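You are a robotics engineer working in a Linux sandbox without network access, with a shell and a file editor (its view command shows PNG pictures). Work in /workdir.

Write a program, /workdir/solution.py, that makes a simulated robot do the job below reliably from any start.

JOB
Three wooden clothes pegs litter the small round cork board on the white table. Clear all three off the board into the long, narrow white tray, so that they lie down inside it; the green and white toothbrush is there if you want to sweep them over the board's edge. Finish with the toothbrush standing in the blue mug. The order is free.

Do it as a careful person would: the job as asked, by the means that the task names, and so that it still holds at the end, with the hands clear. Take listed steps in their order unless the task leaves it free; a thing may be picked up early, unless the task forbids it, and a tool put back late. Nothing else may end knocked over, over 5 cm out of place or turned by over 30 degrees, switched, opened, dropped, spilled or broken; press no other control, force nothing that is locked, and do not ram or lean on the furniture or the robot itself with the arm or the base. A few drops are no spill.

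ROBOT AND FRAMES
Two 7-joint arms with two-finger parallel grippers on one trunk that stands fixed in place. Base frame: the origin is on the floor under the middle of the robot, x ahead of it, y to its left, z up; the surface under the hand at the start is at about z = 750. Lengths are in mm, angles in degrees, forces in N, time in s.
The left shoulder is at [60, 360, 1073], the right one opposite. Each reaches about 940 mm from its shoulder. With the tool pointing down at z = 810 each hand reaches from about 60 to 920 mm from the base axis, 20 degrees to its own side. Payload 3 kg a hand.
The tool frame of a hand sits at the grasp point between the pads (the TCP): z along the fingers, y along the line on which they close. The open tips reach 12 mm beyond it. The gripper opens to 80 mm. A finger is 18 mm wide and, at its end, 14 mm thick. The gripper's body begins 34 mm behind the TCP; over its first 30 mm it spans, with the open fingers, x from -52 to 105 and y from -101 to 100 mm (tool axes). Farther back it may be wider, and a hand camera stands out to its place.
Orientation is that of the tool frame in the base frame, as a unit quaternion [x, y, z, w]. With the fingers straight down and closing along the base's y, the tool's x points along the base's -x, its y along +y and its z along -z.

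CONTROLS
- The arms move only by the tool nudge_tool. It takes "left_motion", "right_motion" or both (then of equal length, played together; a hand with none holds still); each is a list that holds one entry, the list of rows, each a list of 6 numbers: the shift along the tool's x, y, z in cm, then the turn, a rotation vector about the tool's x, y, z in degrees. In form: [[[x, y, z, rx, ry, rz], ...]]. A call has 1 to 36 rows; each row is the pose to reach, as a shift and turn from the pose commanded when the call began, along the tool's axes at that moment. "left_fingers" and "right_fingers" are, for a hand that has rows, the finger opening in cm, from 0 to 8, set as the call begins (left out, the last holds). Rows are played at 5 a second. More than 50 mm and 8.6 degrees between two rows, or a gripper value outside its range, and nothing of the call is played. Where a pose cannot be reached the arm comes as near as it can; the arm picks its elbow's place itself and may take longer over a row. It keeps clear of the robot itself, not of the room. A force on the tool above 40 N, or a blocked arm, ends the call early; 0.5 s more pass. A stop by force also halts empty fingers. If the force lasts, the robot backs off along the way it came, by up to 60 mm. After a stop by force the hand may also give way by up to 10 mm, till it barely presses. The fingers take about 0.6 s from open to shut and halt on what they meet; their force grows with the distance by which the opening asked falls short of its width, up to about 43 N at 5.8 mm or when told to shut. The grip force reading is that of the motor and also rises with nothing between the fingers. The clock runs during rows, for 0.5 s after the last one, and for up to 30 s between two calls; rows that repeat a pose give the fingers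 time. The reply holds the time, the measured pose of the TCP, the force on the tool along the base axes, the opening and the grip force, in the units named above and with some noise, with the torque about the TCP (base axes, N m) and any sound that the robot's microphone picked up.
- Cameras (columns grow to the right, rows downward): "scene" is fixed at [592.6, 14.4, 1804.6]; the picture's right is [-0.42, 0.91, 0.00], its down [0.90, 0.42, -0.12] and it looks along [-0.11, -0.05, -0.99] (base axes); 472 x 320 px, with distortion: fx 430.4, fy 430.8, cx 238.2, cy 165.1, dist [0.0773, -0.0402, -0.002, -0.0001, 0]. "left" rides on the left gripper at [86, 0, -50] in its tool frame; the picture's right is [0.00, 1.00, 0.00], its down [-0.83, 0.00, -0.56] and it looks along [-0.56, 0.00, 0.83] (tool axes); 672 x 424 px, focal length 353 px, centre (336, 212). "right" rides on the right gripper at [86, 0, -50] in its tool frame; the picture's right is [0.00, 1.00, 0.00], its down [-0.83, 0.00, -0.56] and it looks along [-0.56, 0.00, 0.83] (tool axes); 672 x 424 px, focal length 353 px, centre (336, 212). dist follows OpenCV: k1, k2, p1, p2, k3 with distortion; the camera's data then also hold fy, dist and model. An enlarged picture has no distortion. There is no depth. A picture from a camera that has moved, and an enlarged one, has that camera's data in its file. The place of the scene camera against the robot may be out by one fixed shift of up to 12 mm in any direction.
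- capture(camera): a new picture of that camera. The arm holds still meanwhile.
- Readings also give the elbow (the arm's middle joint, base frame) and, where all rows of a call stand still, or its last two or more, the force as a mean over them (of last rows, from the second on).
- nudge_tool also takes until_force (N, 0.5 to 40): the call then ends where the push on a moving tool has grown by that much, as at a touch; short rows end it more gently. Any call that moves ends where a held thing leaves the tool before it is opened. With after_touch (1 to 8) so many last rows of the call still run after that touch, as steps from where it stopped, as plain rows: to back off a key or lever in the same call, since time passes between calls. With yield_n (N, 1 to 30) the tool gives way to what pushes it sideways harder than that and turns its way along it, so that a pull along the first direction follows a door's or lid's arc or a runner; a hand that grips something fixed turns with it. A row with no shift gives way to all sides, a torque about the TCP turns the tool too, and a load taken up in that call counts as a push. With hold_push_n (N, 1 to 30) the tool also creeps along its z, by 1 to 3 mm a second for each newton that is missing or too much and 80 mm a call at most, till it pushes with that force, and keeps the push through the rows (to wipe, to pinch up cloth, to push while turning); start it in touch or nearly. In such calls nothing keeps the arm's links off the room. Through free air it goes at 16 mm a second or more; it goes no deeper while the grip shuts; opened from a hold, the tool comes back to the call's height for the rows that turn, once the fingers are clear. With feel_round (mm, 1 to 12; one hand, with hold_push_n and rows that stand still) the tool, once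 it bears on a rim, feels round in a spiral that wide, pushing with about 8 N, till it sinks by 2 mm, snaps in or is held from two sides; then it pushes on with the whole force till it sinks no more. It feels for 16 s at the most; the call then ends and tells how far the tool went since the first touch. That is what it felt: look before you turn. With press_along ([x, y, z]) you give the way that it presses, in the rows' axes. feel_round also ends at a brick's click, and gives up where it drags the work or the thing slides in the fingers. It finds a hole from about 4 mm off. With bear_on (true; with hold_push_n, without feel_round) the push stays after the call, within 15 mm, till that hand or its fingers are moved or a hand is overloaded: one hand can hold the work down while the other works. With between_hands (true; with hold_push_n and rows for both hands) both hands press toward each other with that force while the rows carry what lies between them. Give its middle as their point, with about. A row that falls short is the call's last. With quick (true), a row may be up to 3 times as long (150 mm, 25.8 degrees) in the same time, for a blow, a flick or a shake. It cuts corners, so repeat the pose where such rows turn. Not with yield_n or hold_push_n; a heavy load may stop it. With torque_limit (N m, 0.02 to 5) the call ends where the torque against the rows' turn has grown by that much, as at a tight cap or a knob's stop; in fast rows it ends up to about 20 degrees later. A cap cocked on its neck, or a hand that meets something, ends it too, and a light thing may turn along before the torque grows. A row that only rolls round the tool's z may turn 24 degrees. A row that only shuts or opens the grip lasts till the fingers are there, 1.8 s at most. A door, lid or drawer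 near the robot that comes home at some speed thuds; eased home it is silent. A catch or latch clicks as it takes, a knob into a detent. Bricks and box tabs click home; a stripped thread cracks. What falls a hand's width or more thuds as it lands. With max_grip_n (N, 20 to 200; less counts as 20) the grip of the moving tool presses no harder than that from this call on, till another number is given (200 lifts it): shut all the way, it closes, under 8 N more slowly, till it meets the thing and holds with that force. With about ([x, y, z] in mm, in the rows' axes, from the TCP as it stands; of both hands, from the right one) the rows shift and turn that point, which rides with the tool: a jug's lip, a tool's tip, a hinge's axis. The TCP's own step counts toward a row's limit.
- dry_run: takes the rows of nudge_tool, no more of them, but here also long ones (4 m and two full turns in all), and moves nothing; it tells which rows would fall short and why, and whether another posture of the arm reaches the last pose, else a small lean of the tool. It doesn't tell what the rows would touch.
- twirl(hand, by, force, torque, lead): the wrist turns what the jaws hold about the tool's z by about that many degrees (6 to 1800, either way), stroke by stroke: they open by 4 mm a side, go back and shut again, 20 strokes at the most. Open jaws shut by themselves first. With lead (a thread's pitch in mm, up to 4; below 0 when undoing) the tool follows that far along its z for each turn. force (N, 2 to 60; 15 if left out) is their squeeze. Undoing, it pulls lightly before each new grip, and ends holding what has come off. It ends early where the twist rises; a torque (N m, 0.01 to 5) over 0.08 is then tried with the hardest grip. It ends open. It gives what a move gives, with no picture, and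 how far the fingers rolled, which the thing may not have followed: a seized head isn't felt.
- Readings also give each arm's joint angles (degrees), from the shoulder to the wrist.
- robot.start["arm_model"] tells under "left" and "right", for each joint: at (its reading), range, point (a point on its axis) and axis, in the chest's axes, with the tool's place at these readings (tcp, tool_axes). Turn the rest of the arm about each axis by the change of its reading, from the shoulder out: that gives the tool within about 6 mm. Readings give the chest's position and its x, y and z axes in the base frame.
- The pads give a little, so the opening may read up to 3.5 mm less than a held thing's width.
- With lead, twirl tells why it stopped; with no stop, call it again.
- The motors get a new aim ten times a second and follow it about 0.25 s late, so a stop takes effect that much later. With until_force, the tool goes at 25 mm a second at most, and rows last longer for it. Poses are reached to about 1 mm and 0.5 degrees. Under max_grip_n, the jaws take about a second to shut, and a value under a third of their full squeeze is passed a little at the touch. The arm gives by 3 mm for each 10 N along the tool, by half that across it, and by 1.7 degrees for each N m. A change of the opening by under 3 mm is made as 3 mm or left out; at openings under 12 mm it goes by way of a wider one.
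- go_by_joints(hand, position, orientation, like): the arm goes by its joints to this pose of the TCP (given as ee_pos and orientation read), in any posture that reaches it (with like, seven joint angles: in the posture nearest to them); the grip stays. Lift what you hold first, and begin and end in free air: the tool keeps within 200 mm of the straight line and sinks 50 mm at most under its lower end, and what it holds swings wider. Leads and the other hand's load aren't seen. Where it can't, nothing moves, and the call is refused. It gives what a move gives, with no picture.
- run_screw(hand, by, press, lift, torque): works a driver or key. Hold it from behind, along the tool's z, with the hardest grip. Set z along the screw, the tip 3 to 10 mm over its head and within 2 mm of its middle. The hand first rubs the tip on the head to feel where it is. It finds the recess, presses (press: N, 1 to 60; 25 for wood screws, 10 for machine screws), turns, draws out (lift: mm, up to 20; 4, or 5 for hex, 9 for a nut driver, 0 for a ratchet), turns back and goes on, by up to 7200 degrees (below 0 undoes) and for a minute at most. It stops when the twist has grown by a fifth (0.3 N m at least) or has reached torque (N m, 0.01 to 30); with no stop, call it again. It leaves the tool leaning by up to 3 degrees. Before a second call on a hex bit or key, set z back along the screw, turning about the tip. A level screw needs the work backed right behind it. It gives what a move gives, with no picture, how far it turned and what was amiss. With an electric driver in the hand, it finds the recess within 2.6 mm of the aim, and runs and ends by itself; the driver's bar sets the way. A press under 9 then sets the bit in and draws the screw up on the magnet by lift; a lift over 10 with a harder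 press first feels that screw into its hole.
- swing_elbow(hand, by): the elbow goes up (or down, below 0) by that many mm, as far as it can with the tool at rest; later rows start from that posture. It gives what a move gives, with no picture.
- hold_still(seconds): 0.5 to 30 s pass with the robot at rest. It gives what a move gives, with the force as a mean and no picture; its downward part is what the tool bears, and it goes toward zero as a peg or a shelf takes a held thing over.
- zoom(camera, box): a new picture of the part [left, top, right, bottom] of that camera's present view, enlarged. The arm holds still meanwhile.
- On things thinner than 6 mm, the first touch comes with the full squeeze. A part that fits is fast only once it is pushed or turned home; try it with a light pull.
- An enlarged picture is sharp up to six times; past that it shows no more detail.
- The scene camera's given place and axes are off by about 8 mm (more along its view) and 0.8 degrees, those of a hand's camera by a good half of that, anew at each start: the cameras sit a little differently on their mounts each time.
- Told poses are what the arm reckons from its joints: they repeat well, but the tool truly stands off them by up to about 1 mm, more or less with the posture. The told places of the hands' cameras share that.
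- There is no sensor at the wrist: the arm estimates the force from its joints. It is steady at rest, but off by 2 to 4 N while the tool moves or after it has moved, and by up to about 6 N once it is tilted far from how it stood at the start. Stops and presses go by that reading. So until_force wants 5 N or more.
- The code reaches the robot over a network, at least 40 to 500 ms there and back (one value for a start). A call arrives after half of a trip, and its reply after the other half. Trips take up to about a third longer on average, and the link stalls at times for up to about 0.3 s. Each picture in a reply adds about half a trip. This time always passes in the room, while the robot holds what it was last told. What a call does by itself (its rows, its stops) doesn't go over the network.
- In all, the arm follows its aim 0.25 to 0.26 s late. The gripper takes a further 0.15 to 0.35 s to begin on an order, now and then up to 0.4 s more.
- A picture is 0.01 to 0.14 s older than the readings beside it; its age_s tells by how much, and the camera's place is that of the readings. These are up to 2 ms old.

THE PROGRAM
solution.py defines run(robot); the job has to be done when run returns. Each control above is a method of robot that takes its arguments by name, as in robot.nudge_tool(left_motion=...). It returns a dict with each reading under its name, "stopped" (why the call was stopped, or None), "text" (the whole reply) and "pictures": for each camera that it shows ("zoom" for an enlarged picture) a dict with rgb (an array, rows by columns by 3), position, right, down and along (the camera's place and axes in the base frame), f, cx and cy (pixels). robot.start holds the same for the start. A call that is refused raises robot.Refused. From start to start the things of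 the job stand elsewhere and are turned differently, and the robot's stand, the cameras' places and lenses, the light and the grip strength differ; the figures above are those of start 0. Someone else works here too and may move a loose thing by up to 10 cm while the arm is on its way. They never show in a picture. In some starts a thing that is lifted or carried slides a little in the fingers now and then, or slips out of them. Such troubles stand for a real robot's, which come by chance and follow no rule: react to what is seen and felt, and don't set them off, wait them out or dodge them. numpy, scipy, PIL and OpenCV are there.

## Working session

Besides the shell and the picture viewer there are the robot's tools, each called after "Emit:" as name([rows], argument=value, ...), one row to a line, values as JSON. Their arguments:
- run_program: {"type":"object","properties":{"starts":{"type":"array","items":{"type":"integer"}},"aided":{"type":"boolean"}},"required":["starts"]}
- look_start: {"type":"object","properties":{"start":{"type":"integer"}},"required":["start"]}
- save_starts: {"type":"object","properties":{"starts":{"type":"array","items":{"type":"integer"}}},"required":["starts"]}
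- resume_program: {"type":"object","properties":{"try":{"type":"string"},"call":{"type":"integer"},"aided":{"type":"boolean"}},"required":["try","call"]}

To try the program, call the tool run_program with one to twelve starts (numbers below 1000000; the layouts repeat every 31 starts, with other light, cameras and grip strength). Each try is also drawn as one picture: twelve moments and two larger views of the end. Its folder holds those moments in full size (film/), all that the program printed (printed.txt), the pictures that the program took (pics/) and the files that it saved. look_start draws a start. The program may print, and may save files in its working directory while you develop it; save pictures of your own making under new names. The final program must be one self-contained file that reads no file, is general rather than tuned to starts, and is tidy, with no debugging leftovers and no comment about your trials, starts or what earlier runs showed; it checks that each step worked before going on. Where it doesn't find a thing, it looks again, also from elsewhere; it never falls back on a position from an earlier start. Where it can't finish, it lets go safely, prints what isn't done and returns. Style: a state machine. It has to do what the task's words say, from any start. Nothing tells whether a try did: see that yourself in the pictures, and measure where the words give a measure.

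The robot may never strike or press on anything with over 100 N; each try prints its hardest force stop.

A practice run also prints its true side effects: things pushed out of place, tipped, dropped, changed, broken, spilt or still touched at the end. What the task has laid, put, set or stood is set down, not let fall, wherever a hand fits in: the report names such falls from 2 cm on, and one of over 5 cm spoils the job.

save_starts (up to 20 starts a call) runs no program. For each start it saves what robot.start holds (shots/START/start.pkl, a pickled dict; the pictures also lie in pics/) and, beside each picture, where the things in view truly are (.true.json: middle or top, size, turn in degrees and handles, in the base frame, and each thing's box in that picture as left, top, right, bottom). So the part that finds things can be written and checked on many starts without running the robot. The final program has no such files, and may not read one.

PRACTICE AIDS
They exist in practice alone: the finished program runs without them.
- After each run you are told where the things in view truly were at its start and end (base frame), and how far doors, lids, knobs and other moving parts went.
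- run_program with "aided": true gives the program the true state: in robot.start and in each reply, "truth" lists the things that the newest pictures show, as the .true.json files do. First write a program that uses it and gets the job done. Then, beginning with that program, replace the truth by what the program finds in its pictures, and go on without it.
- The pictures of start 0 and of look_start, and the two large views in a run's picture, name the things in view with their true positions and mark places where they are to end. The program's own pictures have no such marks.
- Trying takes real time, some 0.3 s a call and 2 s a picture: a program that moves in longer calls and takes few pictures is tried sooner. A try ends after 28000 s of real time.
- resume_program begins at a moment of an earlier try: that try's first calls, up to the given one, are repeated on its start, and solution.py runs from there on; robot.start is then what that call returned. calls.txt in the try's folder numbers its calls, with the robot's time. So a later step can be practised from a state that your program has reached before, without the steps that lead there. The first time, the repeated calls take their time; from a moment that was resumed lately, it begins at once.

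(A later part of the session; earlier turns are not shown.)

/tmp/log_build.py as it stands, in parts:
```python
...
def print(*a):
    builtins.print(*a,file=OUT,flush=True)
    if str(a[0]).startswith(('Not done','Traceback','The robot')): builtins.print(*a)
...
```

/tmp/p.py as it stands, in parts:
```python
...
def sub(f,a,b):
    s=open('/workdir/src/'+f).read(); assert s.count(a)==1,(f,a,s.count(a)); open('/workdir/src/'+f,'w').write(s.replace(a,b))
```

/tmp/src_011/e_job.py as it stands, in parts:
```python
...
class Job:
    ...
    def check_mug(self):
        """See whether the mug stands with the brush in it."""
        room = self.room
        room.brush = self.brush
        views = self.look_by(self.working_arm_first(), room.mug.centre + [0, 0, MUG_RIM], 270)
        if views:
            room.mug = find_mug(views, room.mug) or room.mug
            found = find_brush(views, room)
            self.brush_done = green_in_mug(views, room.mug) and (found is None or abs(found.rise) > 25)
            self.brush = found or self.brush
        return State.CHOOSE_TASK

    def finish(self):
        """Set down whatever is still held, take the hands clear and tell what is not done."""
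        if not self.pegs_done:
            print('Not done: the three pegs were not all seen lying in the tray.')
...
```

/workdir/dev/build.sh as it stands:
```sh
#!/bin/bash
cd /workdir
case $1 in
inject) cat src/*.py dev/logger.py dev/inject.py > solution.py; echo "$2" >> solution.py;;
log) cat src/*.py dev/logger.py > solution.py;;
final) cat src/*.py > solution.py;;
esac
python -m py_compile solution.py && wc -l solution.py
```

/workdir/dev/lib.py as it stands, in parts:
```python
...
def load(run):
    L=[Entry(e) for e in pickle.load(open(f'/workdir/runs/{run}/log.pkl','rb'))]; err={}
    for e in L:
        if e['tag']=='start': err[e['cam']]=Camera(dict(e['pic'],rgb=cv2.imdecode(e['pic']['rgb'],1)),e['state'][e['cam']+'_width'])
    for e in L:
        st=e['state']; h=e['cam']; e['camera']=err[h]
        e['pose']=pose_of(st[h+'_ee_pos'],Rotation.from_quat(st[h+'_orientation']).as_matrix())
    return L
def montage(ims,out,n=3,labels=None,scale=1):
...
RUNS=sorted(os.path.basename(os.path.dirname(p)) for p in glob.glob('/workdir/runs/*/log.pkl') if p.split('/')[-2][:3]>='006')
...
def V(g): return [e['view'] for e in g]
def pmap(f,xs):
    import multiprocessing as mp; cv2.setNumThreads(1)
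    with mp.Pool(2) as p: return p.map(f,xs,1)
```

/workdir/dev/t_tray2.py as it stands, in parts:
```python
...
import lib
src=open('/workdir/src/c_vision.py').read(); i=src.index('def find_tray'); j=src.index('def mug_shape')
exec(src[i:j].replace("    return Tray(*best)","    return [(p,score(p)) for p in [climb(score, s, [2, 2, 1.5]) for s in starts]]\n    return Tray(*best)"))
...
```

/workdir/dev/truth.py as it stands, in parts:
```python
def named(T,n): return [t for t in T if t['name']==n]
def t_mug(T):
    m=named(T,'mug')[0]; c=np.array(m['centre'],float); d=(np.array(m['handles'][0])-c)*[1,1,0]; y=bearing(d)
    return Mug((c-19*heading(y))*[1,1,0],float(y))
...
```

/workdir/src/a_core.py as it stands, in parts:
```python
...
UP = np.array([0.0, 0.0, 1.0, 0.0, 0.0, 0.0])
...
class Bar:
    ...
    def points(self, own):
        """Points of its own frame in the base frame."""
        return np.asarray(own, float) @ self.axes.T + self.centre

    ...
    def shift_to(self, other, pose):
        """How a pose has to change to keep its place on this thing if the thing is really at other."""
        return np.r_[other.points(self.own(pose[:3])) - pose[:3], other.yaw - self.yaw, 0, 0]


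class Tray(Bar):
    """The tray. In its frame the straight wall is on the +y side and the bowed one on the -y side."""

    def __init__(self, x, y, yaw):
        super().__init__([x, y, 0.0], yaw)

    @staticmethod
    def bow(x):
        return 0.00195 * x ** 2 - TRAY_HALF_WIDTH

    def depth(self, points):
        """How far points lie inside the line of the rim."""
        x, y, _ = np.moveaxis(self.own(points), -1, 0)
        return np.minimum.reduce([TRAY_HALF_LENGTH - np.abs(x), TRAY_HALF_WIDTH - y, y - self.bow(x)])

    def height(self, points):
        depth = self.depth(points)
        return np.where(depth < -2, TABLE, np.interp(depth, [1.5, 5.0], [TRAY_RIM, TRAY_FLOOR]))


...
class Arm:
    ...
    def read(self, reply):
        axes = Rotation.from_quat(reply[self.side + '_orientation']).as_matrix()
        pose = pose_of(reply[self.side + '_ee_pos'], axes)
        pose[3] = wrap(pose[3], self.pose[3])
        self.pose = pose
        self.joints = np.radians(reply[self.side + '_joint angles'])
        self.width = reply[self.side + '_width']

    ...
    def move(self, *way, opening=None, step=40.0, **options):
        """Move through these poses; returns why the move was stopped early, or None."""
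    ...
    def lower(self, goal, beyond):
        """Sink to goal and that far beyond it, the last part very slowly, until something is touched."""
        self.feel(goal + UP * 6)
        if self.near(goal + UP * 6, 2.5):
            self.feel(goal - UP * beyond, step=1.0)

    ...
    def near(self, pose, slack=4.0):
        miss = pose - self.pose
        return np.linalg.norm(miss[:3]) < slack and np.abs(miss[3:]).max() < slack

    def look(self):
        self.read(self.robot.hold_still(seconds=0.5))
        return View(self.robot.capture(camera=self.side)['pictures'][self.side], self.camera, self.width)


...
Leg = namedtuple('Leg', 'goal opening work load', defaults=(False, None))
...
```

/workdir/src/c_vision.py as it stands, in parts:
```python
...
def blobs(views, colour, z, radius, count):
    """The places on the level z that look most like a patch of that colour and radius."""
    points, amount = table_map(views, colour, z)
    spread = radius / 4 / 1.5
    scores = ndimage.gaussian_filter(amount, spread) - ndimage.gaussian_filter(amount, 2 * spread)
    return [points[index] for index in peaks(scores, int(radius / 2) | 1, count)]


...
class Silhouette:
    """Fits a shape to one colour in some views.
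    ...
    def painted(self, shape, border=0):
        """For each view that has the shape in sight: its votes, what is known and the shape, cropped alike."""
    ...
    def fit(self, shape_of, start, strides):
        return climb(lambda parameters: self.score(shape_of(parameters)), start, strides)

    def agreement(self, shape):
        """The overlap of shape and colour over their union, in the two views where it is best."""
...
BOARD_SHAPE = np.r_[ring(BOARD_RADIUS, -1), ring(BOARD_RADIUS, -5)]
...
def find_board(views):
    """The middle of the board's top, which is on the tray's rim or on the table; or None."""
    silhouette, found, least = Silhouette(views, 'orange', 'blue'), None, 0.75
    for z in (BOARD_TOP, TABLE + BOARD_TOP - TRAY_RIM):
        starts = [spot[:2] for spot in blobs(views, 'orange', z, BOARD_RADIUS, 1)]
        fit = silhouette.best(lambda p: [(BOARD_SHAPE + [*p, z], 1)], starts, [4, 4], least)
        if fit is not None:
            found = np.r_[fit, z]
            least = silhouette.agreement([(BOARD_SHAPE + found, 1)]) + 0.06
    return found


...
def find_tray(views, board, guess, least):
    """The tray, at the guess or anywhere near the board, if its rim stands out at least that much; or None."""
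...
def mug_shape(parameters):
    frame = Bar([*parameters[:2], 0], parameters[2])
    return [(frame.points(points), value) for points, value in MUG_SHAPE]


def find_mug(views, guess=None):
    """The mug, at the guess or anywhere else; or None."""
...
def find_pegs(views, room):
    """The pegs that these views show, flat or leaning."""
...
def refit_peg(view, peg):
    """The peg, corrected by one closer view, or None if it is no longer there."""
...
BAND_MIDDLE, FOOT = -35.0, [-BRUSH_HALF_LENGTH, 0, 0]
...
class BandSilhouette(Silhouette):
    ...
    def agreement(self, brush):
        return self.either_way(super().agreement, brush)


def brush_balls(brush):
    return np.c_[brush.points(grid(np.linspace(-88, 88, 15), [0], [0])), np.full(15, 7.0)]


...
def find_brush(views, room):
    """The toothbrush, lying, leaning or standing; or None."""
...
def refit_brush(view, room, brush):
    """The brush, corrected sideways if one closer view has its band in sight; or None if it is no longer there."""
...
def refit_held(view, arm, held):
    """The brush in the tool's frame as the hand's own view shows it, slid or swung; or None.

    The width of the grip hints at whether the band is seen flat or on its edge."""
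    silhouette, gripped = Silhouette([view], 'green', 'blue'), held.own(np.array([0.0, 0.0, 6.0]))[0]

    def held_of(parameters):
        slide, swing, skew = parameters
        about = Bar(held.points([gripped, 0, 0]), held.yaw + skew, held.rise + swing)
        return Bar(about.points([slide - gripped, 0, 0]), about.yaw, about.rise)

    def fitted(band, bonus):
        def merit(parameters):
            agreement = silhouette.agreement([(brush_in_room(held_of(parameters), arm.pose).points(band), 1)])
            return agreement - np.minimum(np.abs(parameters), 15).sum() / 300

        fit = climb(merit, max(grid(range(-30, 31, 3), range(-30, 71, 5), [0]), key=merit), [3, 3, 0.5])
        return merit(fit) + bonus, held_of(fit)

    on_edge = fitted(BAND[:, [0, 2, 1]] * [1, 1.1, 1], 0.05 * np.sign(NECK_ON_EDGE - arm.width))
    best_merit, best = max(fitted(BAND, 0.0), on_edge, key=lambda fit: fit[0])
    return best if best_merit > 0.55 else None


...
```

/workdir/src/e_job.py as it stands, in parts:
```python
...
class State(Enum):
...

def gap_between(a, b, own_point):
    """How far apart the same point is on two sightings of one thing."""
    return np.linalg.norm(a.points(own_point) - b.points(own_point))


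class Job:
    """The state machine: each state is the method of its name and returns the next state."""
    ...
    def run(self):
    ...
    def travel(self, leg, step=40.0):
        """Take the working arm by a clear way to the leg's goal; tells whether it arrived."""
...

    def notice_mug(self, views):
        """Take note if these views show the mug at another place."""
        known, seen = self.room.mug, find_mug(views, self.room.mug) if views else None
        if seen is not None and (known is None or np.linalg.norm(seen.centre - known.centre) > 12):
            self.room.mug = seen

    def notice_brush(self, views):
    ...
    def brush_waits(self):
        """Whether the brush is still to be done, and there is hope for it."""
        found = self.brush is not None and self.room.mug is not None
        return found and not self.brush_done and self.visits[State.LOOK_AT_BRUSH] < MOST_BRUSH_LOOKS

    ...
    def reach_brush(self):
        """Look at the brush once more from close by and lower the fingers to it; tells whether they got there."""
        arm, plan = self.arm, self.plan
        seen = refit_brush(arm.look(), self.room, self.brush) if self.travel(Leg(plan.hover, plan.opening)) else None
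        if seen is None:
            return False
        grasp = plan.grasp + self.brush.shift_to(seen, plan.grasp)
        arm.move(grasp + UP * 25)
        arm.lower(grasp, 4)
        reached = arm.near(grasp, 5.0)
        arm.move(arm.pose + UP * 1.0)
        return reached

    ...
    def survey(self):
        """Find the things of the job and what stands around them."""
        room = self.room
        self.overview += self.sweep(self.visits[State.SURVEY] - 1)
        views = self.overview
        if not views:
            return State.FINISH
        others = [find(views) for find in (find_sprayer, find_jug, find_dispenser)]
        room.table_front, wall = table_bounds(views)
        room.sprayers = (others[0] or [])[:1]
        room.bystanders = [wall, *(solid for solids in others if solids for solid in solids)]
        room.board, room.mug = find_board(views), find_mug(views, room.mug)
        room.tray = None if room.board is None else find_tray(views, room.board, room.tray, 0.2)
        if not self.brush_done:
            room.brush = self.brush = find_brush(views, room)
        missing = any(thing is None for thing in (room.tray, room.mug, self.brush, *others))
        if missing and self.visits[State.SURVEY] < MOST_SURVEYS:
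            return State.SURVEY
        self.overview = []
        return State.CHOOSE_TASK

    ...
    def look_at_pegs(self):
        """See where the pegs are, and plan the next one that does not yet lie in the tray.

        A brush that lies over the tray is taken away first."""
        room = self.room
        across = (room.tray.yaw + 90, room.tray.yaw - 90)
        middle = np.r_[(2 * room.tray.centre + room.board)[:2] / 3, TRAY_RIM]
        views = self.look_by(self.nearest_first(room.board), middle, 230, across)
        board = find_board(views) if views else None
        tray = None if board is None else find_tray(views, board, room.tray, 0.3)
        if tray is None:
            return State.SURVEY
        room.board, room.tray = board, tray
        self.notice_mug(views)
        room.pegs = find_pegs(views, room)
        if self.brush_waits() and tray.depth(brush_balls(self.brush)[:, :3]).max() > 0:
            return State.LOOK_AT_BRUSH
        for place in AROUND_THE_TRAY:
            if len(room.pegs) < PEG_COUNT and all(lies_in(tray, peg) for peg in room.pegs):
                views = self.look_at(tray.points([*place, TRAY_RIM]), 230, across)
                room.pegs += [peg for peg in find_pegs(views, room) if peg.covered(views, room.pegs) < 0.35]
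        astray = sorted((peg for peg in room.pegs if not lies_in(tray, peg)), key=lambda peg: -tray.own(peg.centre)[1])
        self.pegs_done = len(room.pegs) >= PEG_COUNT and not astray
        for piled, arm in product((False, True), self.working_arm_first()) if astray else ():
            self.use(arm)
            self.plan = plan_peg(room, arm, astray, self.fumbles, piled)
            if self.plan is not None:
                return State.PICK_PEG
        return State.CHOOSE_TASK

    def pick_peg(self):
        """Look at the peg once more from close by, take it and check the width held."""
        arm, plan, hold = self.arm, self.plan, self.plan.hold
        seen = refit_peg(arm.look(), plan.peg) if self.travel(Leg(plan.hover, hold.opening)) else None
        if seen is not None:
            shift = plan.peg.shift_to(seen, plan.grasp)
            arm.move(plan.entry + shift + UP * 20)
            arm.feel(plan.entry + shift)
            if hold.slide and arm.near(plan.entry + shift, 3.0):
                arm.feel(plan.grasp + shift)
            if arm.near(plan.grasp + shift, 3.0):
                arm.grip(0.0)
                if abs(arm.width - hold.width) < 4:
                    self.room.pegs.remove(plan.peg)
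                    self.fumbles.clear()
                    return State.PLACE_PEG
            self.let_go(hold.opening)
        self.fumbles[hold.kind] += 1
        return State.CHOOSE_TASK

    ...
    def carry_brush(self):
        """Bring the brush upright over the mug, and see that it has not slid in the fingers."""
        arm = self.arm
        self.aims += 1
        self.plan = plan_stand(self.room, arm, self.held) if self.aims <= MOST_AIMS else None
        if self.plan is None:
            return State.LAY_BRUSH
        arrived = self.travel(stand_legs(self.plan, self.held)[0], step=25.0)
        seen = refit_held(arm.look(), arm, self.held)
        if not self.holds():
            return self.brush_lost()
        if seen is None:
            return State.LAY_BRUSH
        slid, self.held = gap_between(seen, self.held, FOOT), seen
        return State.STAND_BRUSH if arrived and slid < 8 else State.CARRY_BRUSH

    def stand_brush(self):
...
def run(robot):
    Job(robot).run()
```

```bash
cd /workdir; grep -n "" runs/021_start145/trace.txt | sed -n 12,40p | cut -c1-250; sed -n 126,136p runs/021_start145/calls.txt | cut -c1-250; sed -n 230,242p runs/021_start127/calls.txt | cut -c1-200; sed -n 90,97p runs/021_start133/calls.txt | cut -c1-200
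```

```text
12: 84   117s LOOK_AT_BRUSH -> CHOOSE_GRASP right [461, -109, 944, 26, 25, 0] w80.1 cpu 0.5 brush [411, -174, 754, 110, 0] done False <true [[0, 2, 3], [0, 2, 0]]>
13: 91   131s CHOOSE_GRASP -> PICK_BRUSH right [461, -109, 944, 26, 25, 0] w80.1 cpu 0.5 plan_brush ([402, -151, 766, 110, 28, 0], [24, 0, 11], 38, [0, 0])
14: 91   131s PICK_BRUSH -> LOOK_AT_MUG right [402, -151, 791, 111, 28, 0] w8.4 cpu 0.1 
15:  ** DROP mug [ 640. -138.  872.  183.   20.    0.]
16:  !! call 102 ['heard: thud']
17:100   146s LOOK_AT_MUG -> CHECK_MUG right [641, -139, 917, 183, 20, 0] w26.1 cpu 0.1 mug [694, -64, 102] held [16, 0, 21, -28]
18:106   156s CHECK_MUG -> CHOOSE_TASK right [680, -15, 1039, 25, 5, 0] w79.8 cpu 0.7 brush [663, -136, 754, 182, 0] done False <true [[4, 0, 4], [4, 1, 0]]>
19:112   165s LOOK_AT_PEGS -> CHOOSE_TASK left [629, 55, 923, -107, 25, 0] w77.4 cpu 2.5 tray [579, 156, 163] 0[14, -12, 758, 2, 0] 0[29, 6, 758, 0, 0] 0[26, 21, 758, -1, 0]
20:119   176s LOOK_AT_BRUSH -> CHOOSE_GRASP right [668, -86, 949, 20, 5, 0] w79.8 cpu 0.7 brush [663, -136, 754, 182, 0] done False <true [[4, 0, 4], [4, 1, 0]]>
21:126   189s CHOOSE_GRASP -> PICK_BRUSH right [668, -86, 949, 20, 5, 0] w79.8 cpu 0.5 plan_brush ([639, -137, 765, 182, 18, 0], [24, 0, 11], 38, [0, 0])
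22:  !! call 132 PICK_BRUSH stopped in row 2 (right hand): the force on the tool passed its limit at 43 N (the readings are from after the stop); the commanded pose is now the me [642.0, -130.3, 807.5] [0.7, 0.3, -1.1] 37.8
23:126   189s PICK_BRUSH -> CHOOSE_TASK right [642, -134, 855, 181, 19, -6] w37.8 cpu 0.1 
24:136   207s LOOK_AT_BRUSH -> CHOOSE_GRASP right [646, -200, 948, 20, 5, 0] w80.1 cpu 0.7 brush [663, -137, 754, 182, 0] done False <mug moved 65 z797> <true [[4, -1, 4], [4, 1, 0]]>
25:143   218s CHOOSE_GRASP -> PICK_BRUSH right [480, -340, 1180, 0, 0, 0] w80.1 cpu 2.6 plan_shift ([728, -134, 763, 2, 0, 0], [-65, 0, 8], 38, [0, 0])
26:  !! call 152 PICK_BRUSH stopped in row 1 (right hand): the force on the tool passed its limit at 40 N (the readings are from after the stop); the commanded pose is now the me [729.0, -134.1, 762.5] [0.6, -0.7, 1.0] 13.8
27:144   221s PICK_BRUSH -> LAY_BRUSH right [729, -134, 788, 2, 0, 0] w13.5 cpu 0.1 
28:154   238s LAY_BRUSH -> CHOOSE_TASK right [346, 1, 808, 180, 0, 0] w39.6 cpu 0.4 brush [412, 0, 754, 0, 0] done False
29:161   258s LOOK_AT_BRUSH -> CHOOSE_GRASP right [485, 21, 945, 47, 25, 0] w79.5 cpu 0.7 brush [416, 0, 754, 0, 0] done False <true [[-1, -1, 4], [-1, 0, -1]]>
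30:167   266s CHOOSE_GRASP -> PICK_BRUSH right [485, 21, 945, 47, 25, 0] w79.5 cpu 0.4 plan_brush ([440, 1, 766, 0, 28, 0], [24, 0, 11], 38, [0, 0])
31:167   266s PICK_BRUSH -> LOOK_AT_MUG right [440, -1, 791, 0, 28, 0] w8.1 cpu 0.1 
32:  ** DROP board [669. 116. 838. -82.  23.   0.]
33:176   281s LOOK_AT_MUG -> CHECK_MUG right [668, 117, 882, -82, 23, 0] w26.1 cpu 0.2 mug [644, -21, 103] held [16, 0, 21, -28]
34:182   294s CHECK_MUG -> CHOOSE_TASK right [624, -90, 1038, 30, 5, 0] w80.1 cpu 0.7 brush [683, 169, 754, -86, 0] done False <true [[25, -15, 32], [26, -14, 28]]>
35:188   302s LOOK_AT_PEGS -> LOOK_AT_BRUSH left [630, 55, 922, -107, 25, 0] w77.4 cpu 2.5 tray [578, 157, 163] 0[14, -12, 758, 2, 0] 0[29, 6, 758, 0, 0] 0[25, 21, 758, -1, 0]
36:195   314s LOOK_AT_BRUSH -> CHOOSE_GRASP left [703, 228, 948, -16, 5, 0] w77.4 cpu 1.0 brush [670, 142, 781, -85, -3] done False <true [[-2, 0, 6], [-1, 2, 0]]>
37:202   328s CHOOSE_GRASP -> PICK_BRUSH left [480, 341, 1180, 0, 0, 0] w77.4 cpu 1.7 plan_shift ([666, 181, 786, -85, 0, 0], [-40, 0, 3], 38, [0, 0])
38:203   332s PICK_BRUSH -> LAY_BRUSH left [668, 182, 811, -86, 0, 0] w14.4 cpu 0.1 
39:212   348s LAY_BRUSH -> CHOOSE_TASK left [372, 0, 809, 0, -3, 0] w40.2 cpu 0.4 brush [412, -1, 759, 0, 0] done False
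40:218   363s LOOK_AT_PEGS -> CHOOSE_TASK left [630, 55, 923, -107, 25, 0] w80.1 cpu 2.3 tray [579, 156, 163] 0[14, -12, 758, 2, 0] 0[29, 6, 758, 0, 0] 0[25, 21, 758, -1, 0]
126 189.0 s capture
127 196.8 s nudge_tool
128 198.6 s nudge_tool
129 199.6 s hold_still
130 199.7 s capture
131 200.5 s nudge_tool
132 201.5 s nudge_tool
133 202.2 s nudge_tool
134 203.0 s nudge_tool
135 204.2 s nudge_tool
136 206.6 s nudge_tool
230 381.6 s capture
231 384.8 s nudge_tool
232 390.5 s nudge_tool
233 391.6 s hold_still
234 391.8 s capture
235 393.0 s nudge_tool
236 394.4 s nudge_tool
237 397.3 s nudge_tool
238 398.2 s nudge_tool
239 399.1 s nudge_tool
240 400.4 s nudge_tool
241 402.8 s nudge_tool
242 404.8 s nudge_tool
90 178.6 s hold_still
91 179.0 s capture
92 180.6 s nudge_tool
93 182.3 s nudge_tool
94 185.0 s nudge_tool
95 186.4 s nudge_tool
96 188.3 s nudge_tool
97 189.6 s nudge_tool
```

```bash
cd /workdir/dev; cat > v1.py <<'E'
from lib import *
ims=[];lab=[]
for run,lo,hi,tags in(('021_start139',189,195,('LOOK_AT_PEGS',)),('021_start127',223,241,('LOOK_AT_BRUSH','PICK_BRUSH')),('021_start145',120,134,('LOOK_AT_BRUSH','PICK_BRUSH'))):
    L=[e for e in load(run) if lo<e['n']<=hi and e['tag'] in tags]
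    for e in L: ims.append(e['view'].rgb); lab.append(f"{run[-3:]} {e['n']} {e['tag']}")
    if run[-3:]=='139':
        vs=V(L); S=Silhouette(vs,'orange','blue'); print(named(L[0]['truth'],'coaster'))
        for z in (779,756):
            st=[s[:2] for s in blobs(vs,'orange',z,50,1)]; f=S.fit(lambda p:[(BOARD_SHAPE+[*p,z],1)],st[0],[4,4]); print(z,f,S.agreement([(BOARD_SHAPE+[*f,z],1)]))
        b=find_board(vs); print(b, b is not None and find_tray(vs,b,Tray(598,209,271),0.3))
montage(ims,'m.png',3,lab,0.65)
E
python v1.py
```

```text
[{'name': 'coaster', 'centre': [616.0, 317.0, 777.0], 'size': [100.0, 100.0, 6.0], 'yaw': -91.0, 'tilt': 13, 'foot_top_z': [762.0, 792.0]}]
779 [616.  316.5] 0.7089119
756 [618.2 324.9] 0.6556891
None False
```

View /workdir/view/m.png

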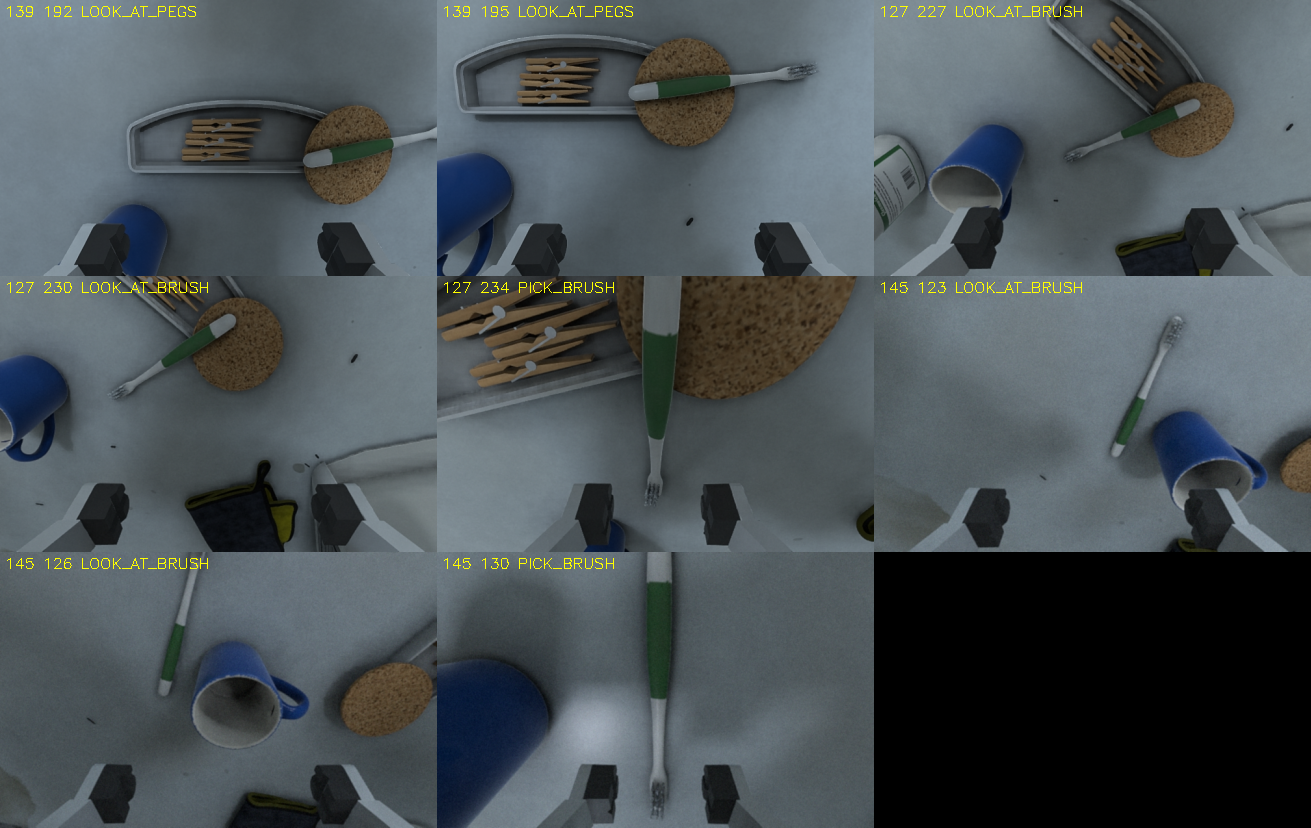

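```bash
cd /workdir; grep -A1 "CHOOSE_GRASP -> PICK" runs/021_start127/trace.txt | cut -c1-170 | sed -n 10,24p; cd dev; cat > mm.py <<'E'
from lib import *
import warnings; warnings.simplefilter('ignore')
def f(run):
    L=load(run); out=[]; mug=None; n=0
    for i,e in enumerate(L):
        if e['tag'] in('PICK_PEG','PICK_BRUSH') and mug is not None:
            v=e['view']; S=Silhouette([v],'blue','green'); n+=1
            P=list(S.painted(mug_shape([*mug.centre[:2],mug.handle_yaw])))
            area=sum((k*c).sum() for _,k,c in P); blue=sum((((w+k)/2)*c).sum() for w,k,c in P)
            m=find_mug([v],mug); t=t_mug(e['truth']) if named(e['truth'],'mug') else None
            d=m and np.linalg.norm(m.centre-mug.centre); td=t and np.linalg.norm(t.centre-mug.centre)
            if (area>300 and blue/area<0.6) or (d and d>12) or (td and td>12): out.append(f"{e['n']} {e['tag']} area {area:.0f} share {blue/max(area,1):.2f} found {d and round(d)} true {td and round(td)}")
            e.pop('view')
        elif e['tag'] in('LOOK_AT_PEGS','LOOK_AT_BRUSH','SURVEY') and L[i-1]['tag']==e['tag'] and (i+1==len(L) or L[i+1]['tag']!=e['tag']):
            g=L[:i+1][-6 if e['tag']=='SURVEY' else -2:]; m=find_mug(V(g),mug)
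            if m and (mug is None or np.linalg.norm(m.centre-mug.centre)>12): mug=m
            for q in g: q.pop('view')
    return f'{n} '+''.join(f'\n   {run} '+o+'\n' for o in out)
print(''.join(pmap(f,[r for r in RUNS if r[:3] in('012','013','014','019','021')])))
E
time python mm.py
```

```text
195   318s CHOOSE_GRASP -> PICK_BRUSH right [449, -134, 949, 36, 5, 0] w79.6 cpu 0.9 plan_brush ([502, -66, 765, -6, 18, 0], [24, 0, 11], 38, [0, 0])
195   318s PICK_BRUSH -> LOOK_AT_MUG right [501, -67, 790, -5, 18, 0] w8.4 cpu 0.1 
--
230   381s CHOOSE_GRASP -> PICK_BRUSH left [480, 339, 1181, 0, 0, 0] w80.0 cpu 2.8 plan_shift ([693, 167, 778, -71, 0, 0], [-11, 0, 3], 38, [0, 0])
231   385s PICK_BRUSH -> CHOOSE_TASK left [694, 168, 819, -72, 0, 0] w38.0 cpu 0.1 
--
254   422s CHOOSE_GRASP -> PICK_BRUSH left [481, 338, 1180, 0, 0, 0] w79.6 cpu 3.1 plan_shift ([694, 167, 778, -71, 0, 0], [-11, 0, 3], 38, [0, 0])
255   426s PICK_BRUSH -> CHOOSE_TASK left [694, 167, 820, -73, 0, 0] w38.4 cpu 0.1 
--
278   465s CHOOSE_GRASP -> PICK_BRUSH left [481, 338, 1179, 0, 0, 0] w79.6 cpu 0.5 plan_brush ([704, 136, 771, -72, 18, 0], [23, 0, 5], 38, [0, 0])
279   469s PICK_BRUSH -> CHOOSE_TASK left [704, 137, 813, -73, 18, 0] w38.0 cpu 0.1 
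--
302   506s CHOOSE_GRASP -> PICK_BRUSH right [482, -340, 1179, 0, 0, 0] w80.0 cpu 4.1 plan_shift ([719, 93, 765, 134, 20, 0], [69, 0, 14], 48, [0, 0])
303   510s PICK_BRUSH -> LAY_BRUSH right [719, 93, 790, 134, 20, 0] w12.4 cpu 0.6 
--
13 13 
   012_start33 254 PICK_BRUSH area 0 share 0.00 found None true 26
9 36 
   012_start36 165 PICK_BRUSH area 18458 share 0.88 found 15 true 1
8 
   012_start38 133 PICK_BRUSH area 13137 share 0.56 found 1 true 1
9 
   012_start40 110 PICK_BRUSH area 0 share 0.00 found None true 43
10 9 8 8 
   013_start105 234 PICK_BRUSH area 0 share 0.00 found None true 29
10 11 11 14 
   013_start95 95 PICK_BRUSH area 732 share 0.35 found 6 true 2
10 33 5 6 5 4 5 5 5 4 5 4 5 5 4 4 5 4 5 5 5 5 4 6 4 4 9 7 15 9 8 8 
   021_start133 213 PICK_BRUSH area 663 share 0.22 found 5 true 2
9 14 7 9 
   021_start145 130 PICK_BRUSH area 26473 share 0.10 found 63 true 65
7 7 
   021_start153 30 PICK_PEG area 910 share 0.53 found 10 true 4

real	1m36.303s
user	3m4.337s
sys	0m4.464s
```

```bash
cd /workdir/dev; cat > /tmp/e5.py <<'E'
exec(open('/tmp/p.py').read())
sub('e_job.py','''    def notice_mug(self, views):
        """Take note if these views show the mug at another place."""
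        known, seen = self.room.mug, find_mug(views, self.room.mug) if views else None
        if seen is not None and (known is None or np.linalg.norm(seen.centre - known.centre) > 12):
            self.room.mug = seen
''','''    def notice_mug(self, views, slack=12.0):
        """Take note if these views show the mug at another place; tells whether they do."""
        known, seen = self.room.mug, find_mug(views, self.room.mug) if views else None
        moved = seen is not None and (known is None or np.linalg.norm(seen.centre - known.centre) > slack)
        if moved:
            self.room.mug = seen
        return moved

    def look_from_hover(self, opening):
        """A close view from just over the planned grasp; None if the hand did not get there or the mug has moved."""
        if not self.travel(Leg(self.plan.hover, opening)):
            return None
        view = self.arm.look()
        return None if self.notice_mug([view], 25.0) else view
''')
sub('e_job.py','''        seen = refit_brush(arm.look(), self.room, self.brush) if self.travel(Leg(plan.hover, plan.opening)) else None
        if seen is None:
            return False
        grasp = plan.grasp + self.brush.shift_to(seen, plan.grasp)
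        arm.move(grasp + UP * 25)
        arm.lower(grasp, 4)
        reached = arm.near(grasp, 5.0)
''','''        view = self.look_from_hover(plan.opening)
        seen = view and refit_brush(view, self.room, self.brush)
        if seen is None:
            return False
        shift = self.brush.shift_to(seen, plan.grasp)
        arm.move(plan.hover + shift)
        arm.lower(plan.grasp + shift, 4)
        reached = arm.near(plan.grasp + shift - UP * 1.5, 6.0)
''')
sub('e_job.py','''        seen = refit_peg(arm.look(), plan.peg) if self.travel(Leg(plan.hover, hold.opening)) else None
''','''        view = self.look_from_hover(hold.opening)
        seen = view and refit_peg(view, plan.peg)
''')
sub('e_job.py','arm.move(plan.entry + shift + UP * 20)','arm.move(plan.hover + shift)')
sub('e_job.py','''        if tray is None:
            return State.SURVEY
        room.board, room.tray = board, tray
        self.notice_mug(views)
        room.pegs = find_pegs(views, room)
        if self.brush_waits() and tray.depth(brush_balls(self.brush)[:, :3]).max() > 0:
            return State.LOOK_AT_BRUSH
''','''        if tray is not None:
            room.board, room.tray = board, tray
            room.pegs = find_pegs(views, room)
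        self.notice_mug(views)
        if self.brush_waits() and room.tray.depth(brush_balls(self.brush)[:, :3]).max() > 0:
            return State.LOOK_AT_BRUSH
        if tray is None:
            return State.SURVEY
''')
sub('e_job.py','''        room.board, room.mug = find_board(views), find_mug(views, room.mug)
        room.tray = None if room.board is None else find_tray(views, room.board, room.tray, 0.2)
        if not self.brush_done:
            room.brush = self.brush = find_brush(views, room)
        missing = any(thing is None for thing in (room.tray, room.mug, self.brush, *others))
''','''        room.mug = find_mug(views, room.mug) or room.mug
        board = find_board(views)
        tray = None if board is None else find_tray(views, board, room.tray, 0.2)
        if tray is not None:
            room.board, room.tray = board, tray
        if not self.brush_done:
            room.brush = self.brush = find_brush(views, room) or self.brush
        missing = any(thing is None for thing in (tray, room.mug, self.brush, *others))
''')
sub('c_vision.py',"Silhouette(views, 'orange', 'blue'), None, 0.75","Silhouette(views, 'orange', 'blue'), None, 0.63")
sub('c_vision.py','''    return best if best_merit > 0.55 else None
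''','''    if best_merit < 0.55:
        return None
    return best if gap_between(best, held, FOOT) > 8 else held
''')
sub('e_job.py','''def gap_between(a, b, own_point):
    """How far apart the same point is on two sightings of one thing."""
    return np.linalg.norm(a.points(own_point) - b.points(own_point))


''','')
sub('a_core.py','''class Tray(Bar):''','''def gap_between(a, b, own_point):
    """How far apart the same point is on two sightings of one thing."""
    return np.linalg.norm(a.points(own_point) - b.points(own_point))


class Tray(Bar):''')
sub('e_job.py','''        slid, self.held = gap_between(seen, self.held, FOOT), seen
        return State.STAND_BRUSH if arrived and slid < 8 else State.CARRY_BRUSH
''','''        slid, self.held = seen is not self.held, seen
        return State.STAND_BRUSH if arrived and not slid else State.CARRY_BRUSH
''')
sub('c_vision.py','''    """The brush in the tool's frame as the hand's own view shows it, slid or swung; or None.
''','''    """The brush in the tool's frame as the hand's own view shows it: as before, slid or swung; or None.
''')
E
python /tmp/e5.py; grep -n "room.board" ../src/*.py | head -30
```

```text
../src/a_core.py:443:            fixed[np.hypot(x - room.board[0], y - room.board[1]) < BOARD_RADIUS] = room.board[2]
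../src/d_plan.py:135:    if room.board is not None and len(low):
../src/d_plan.py:138:            if (np.linalg.norm((low + shift - room.board)[:, :2], axis=1).min() > BOARD_RADIUS + spare
../src/e_job.py:209:            room.board, room.tray = board, tray
../src/e_job.py:234:        middle = np.r_[(2 * room.tray.centre + room.board)[:2] / 3, TRAY_RIM]
../src/e_job.py:235:        views = self.look_by(self.nearest_first(room.board), middle, 230, across)
../src/e_job.py:239:            room.board, room.tray = board, tray
```

```bash
cd /workdir; dev/build.sh log; awk 'length>120{print FILENAME": "FNR}' src/*.py
```

```text
1934 solution.py
```

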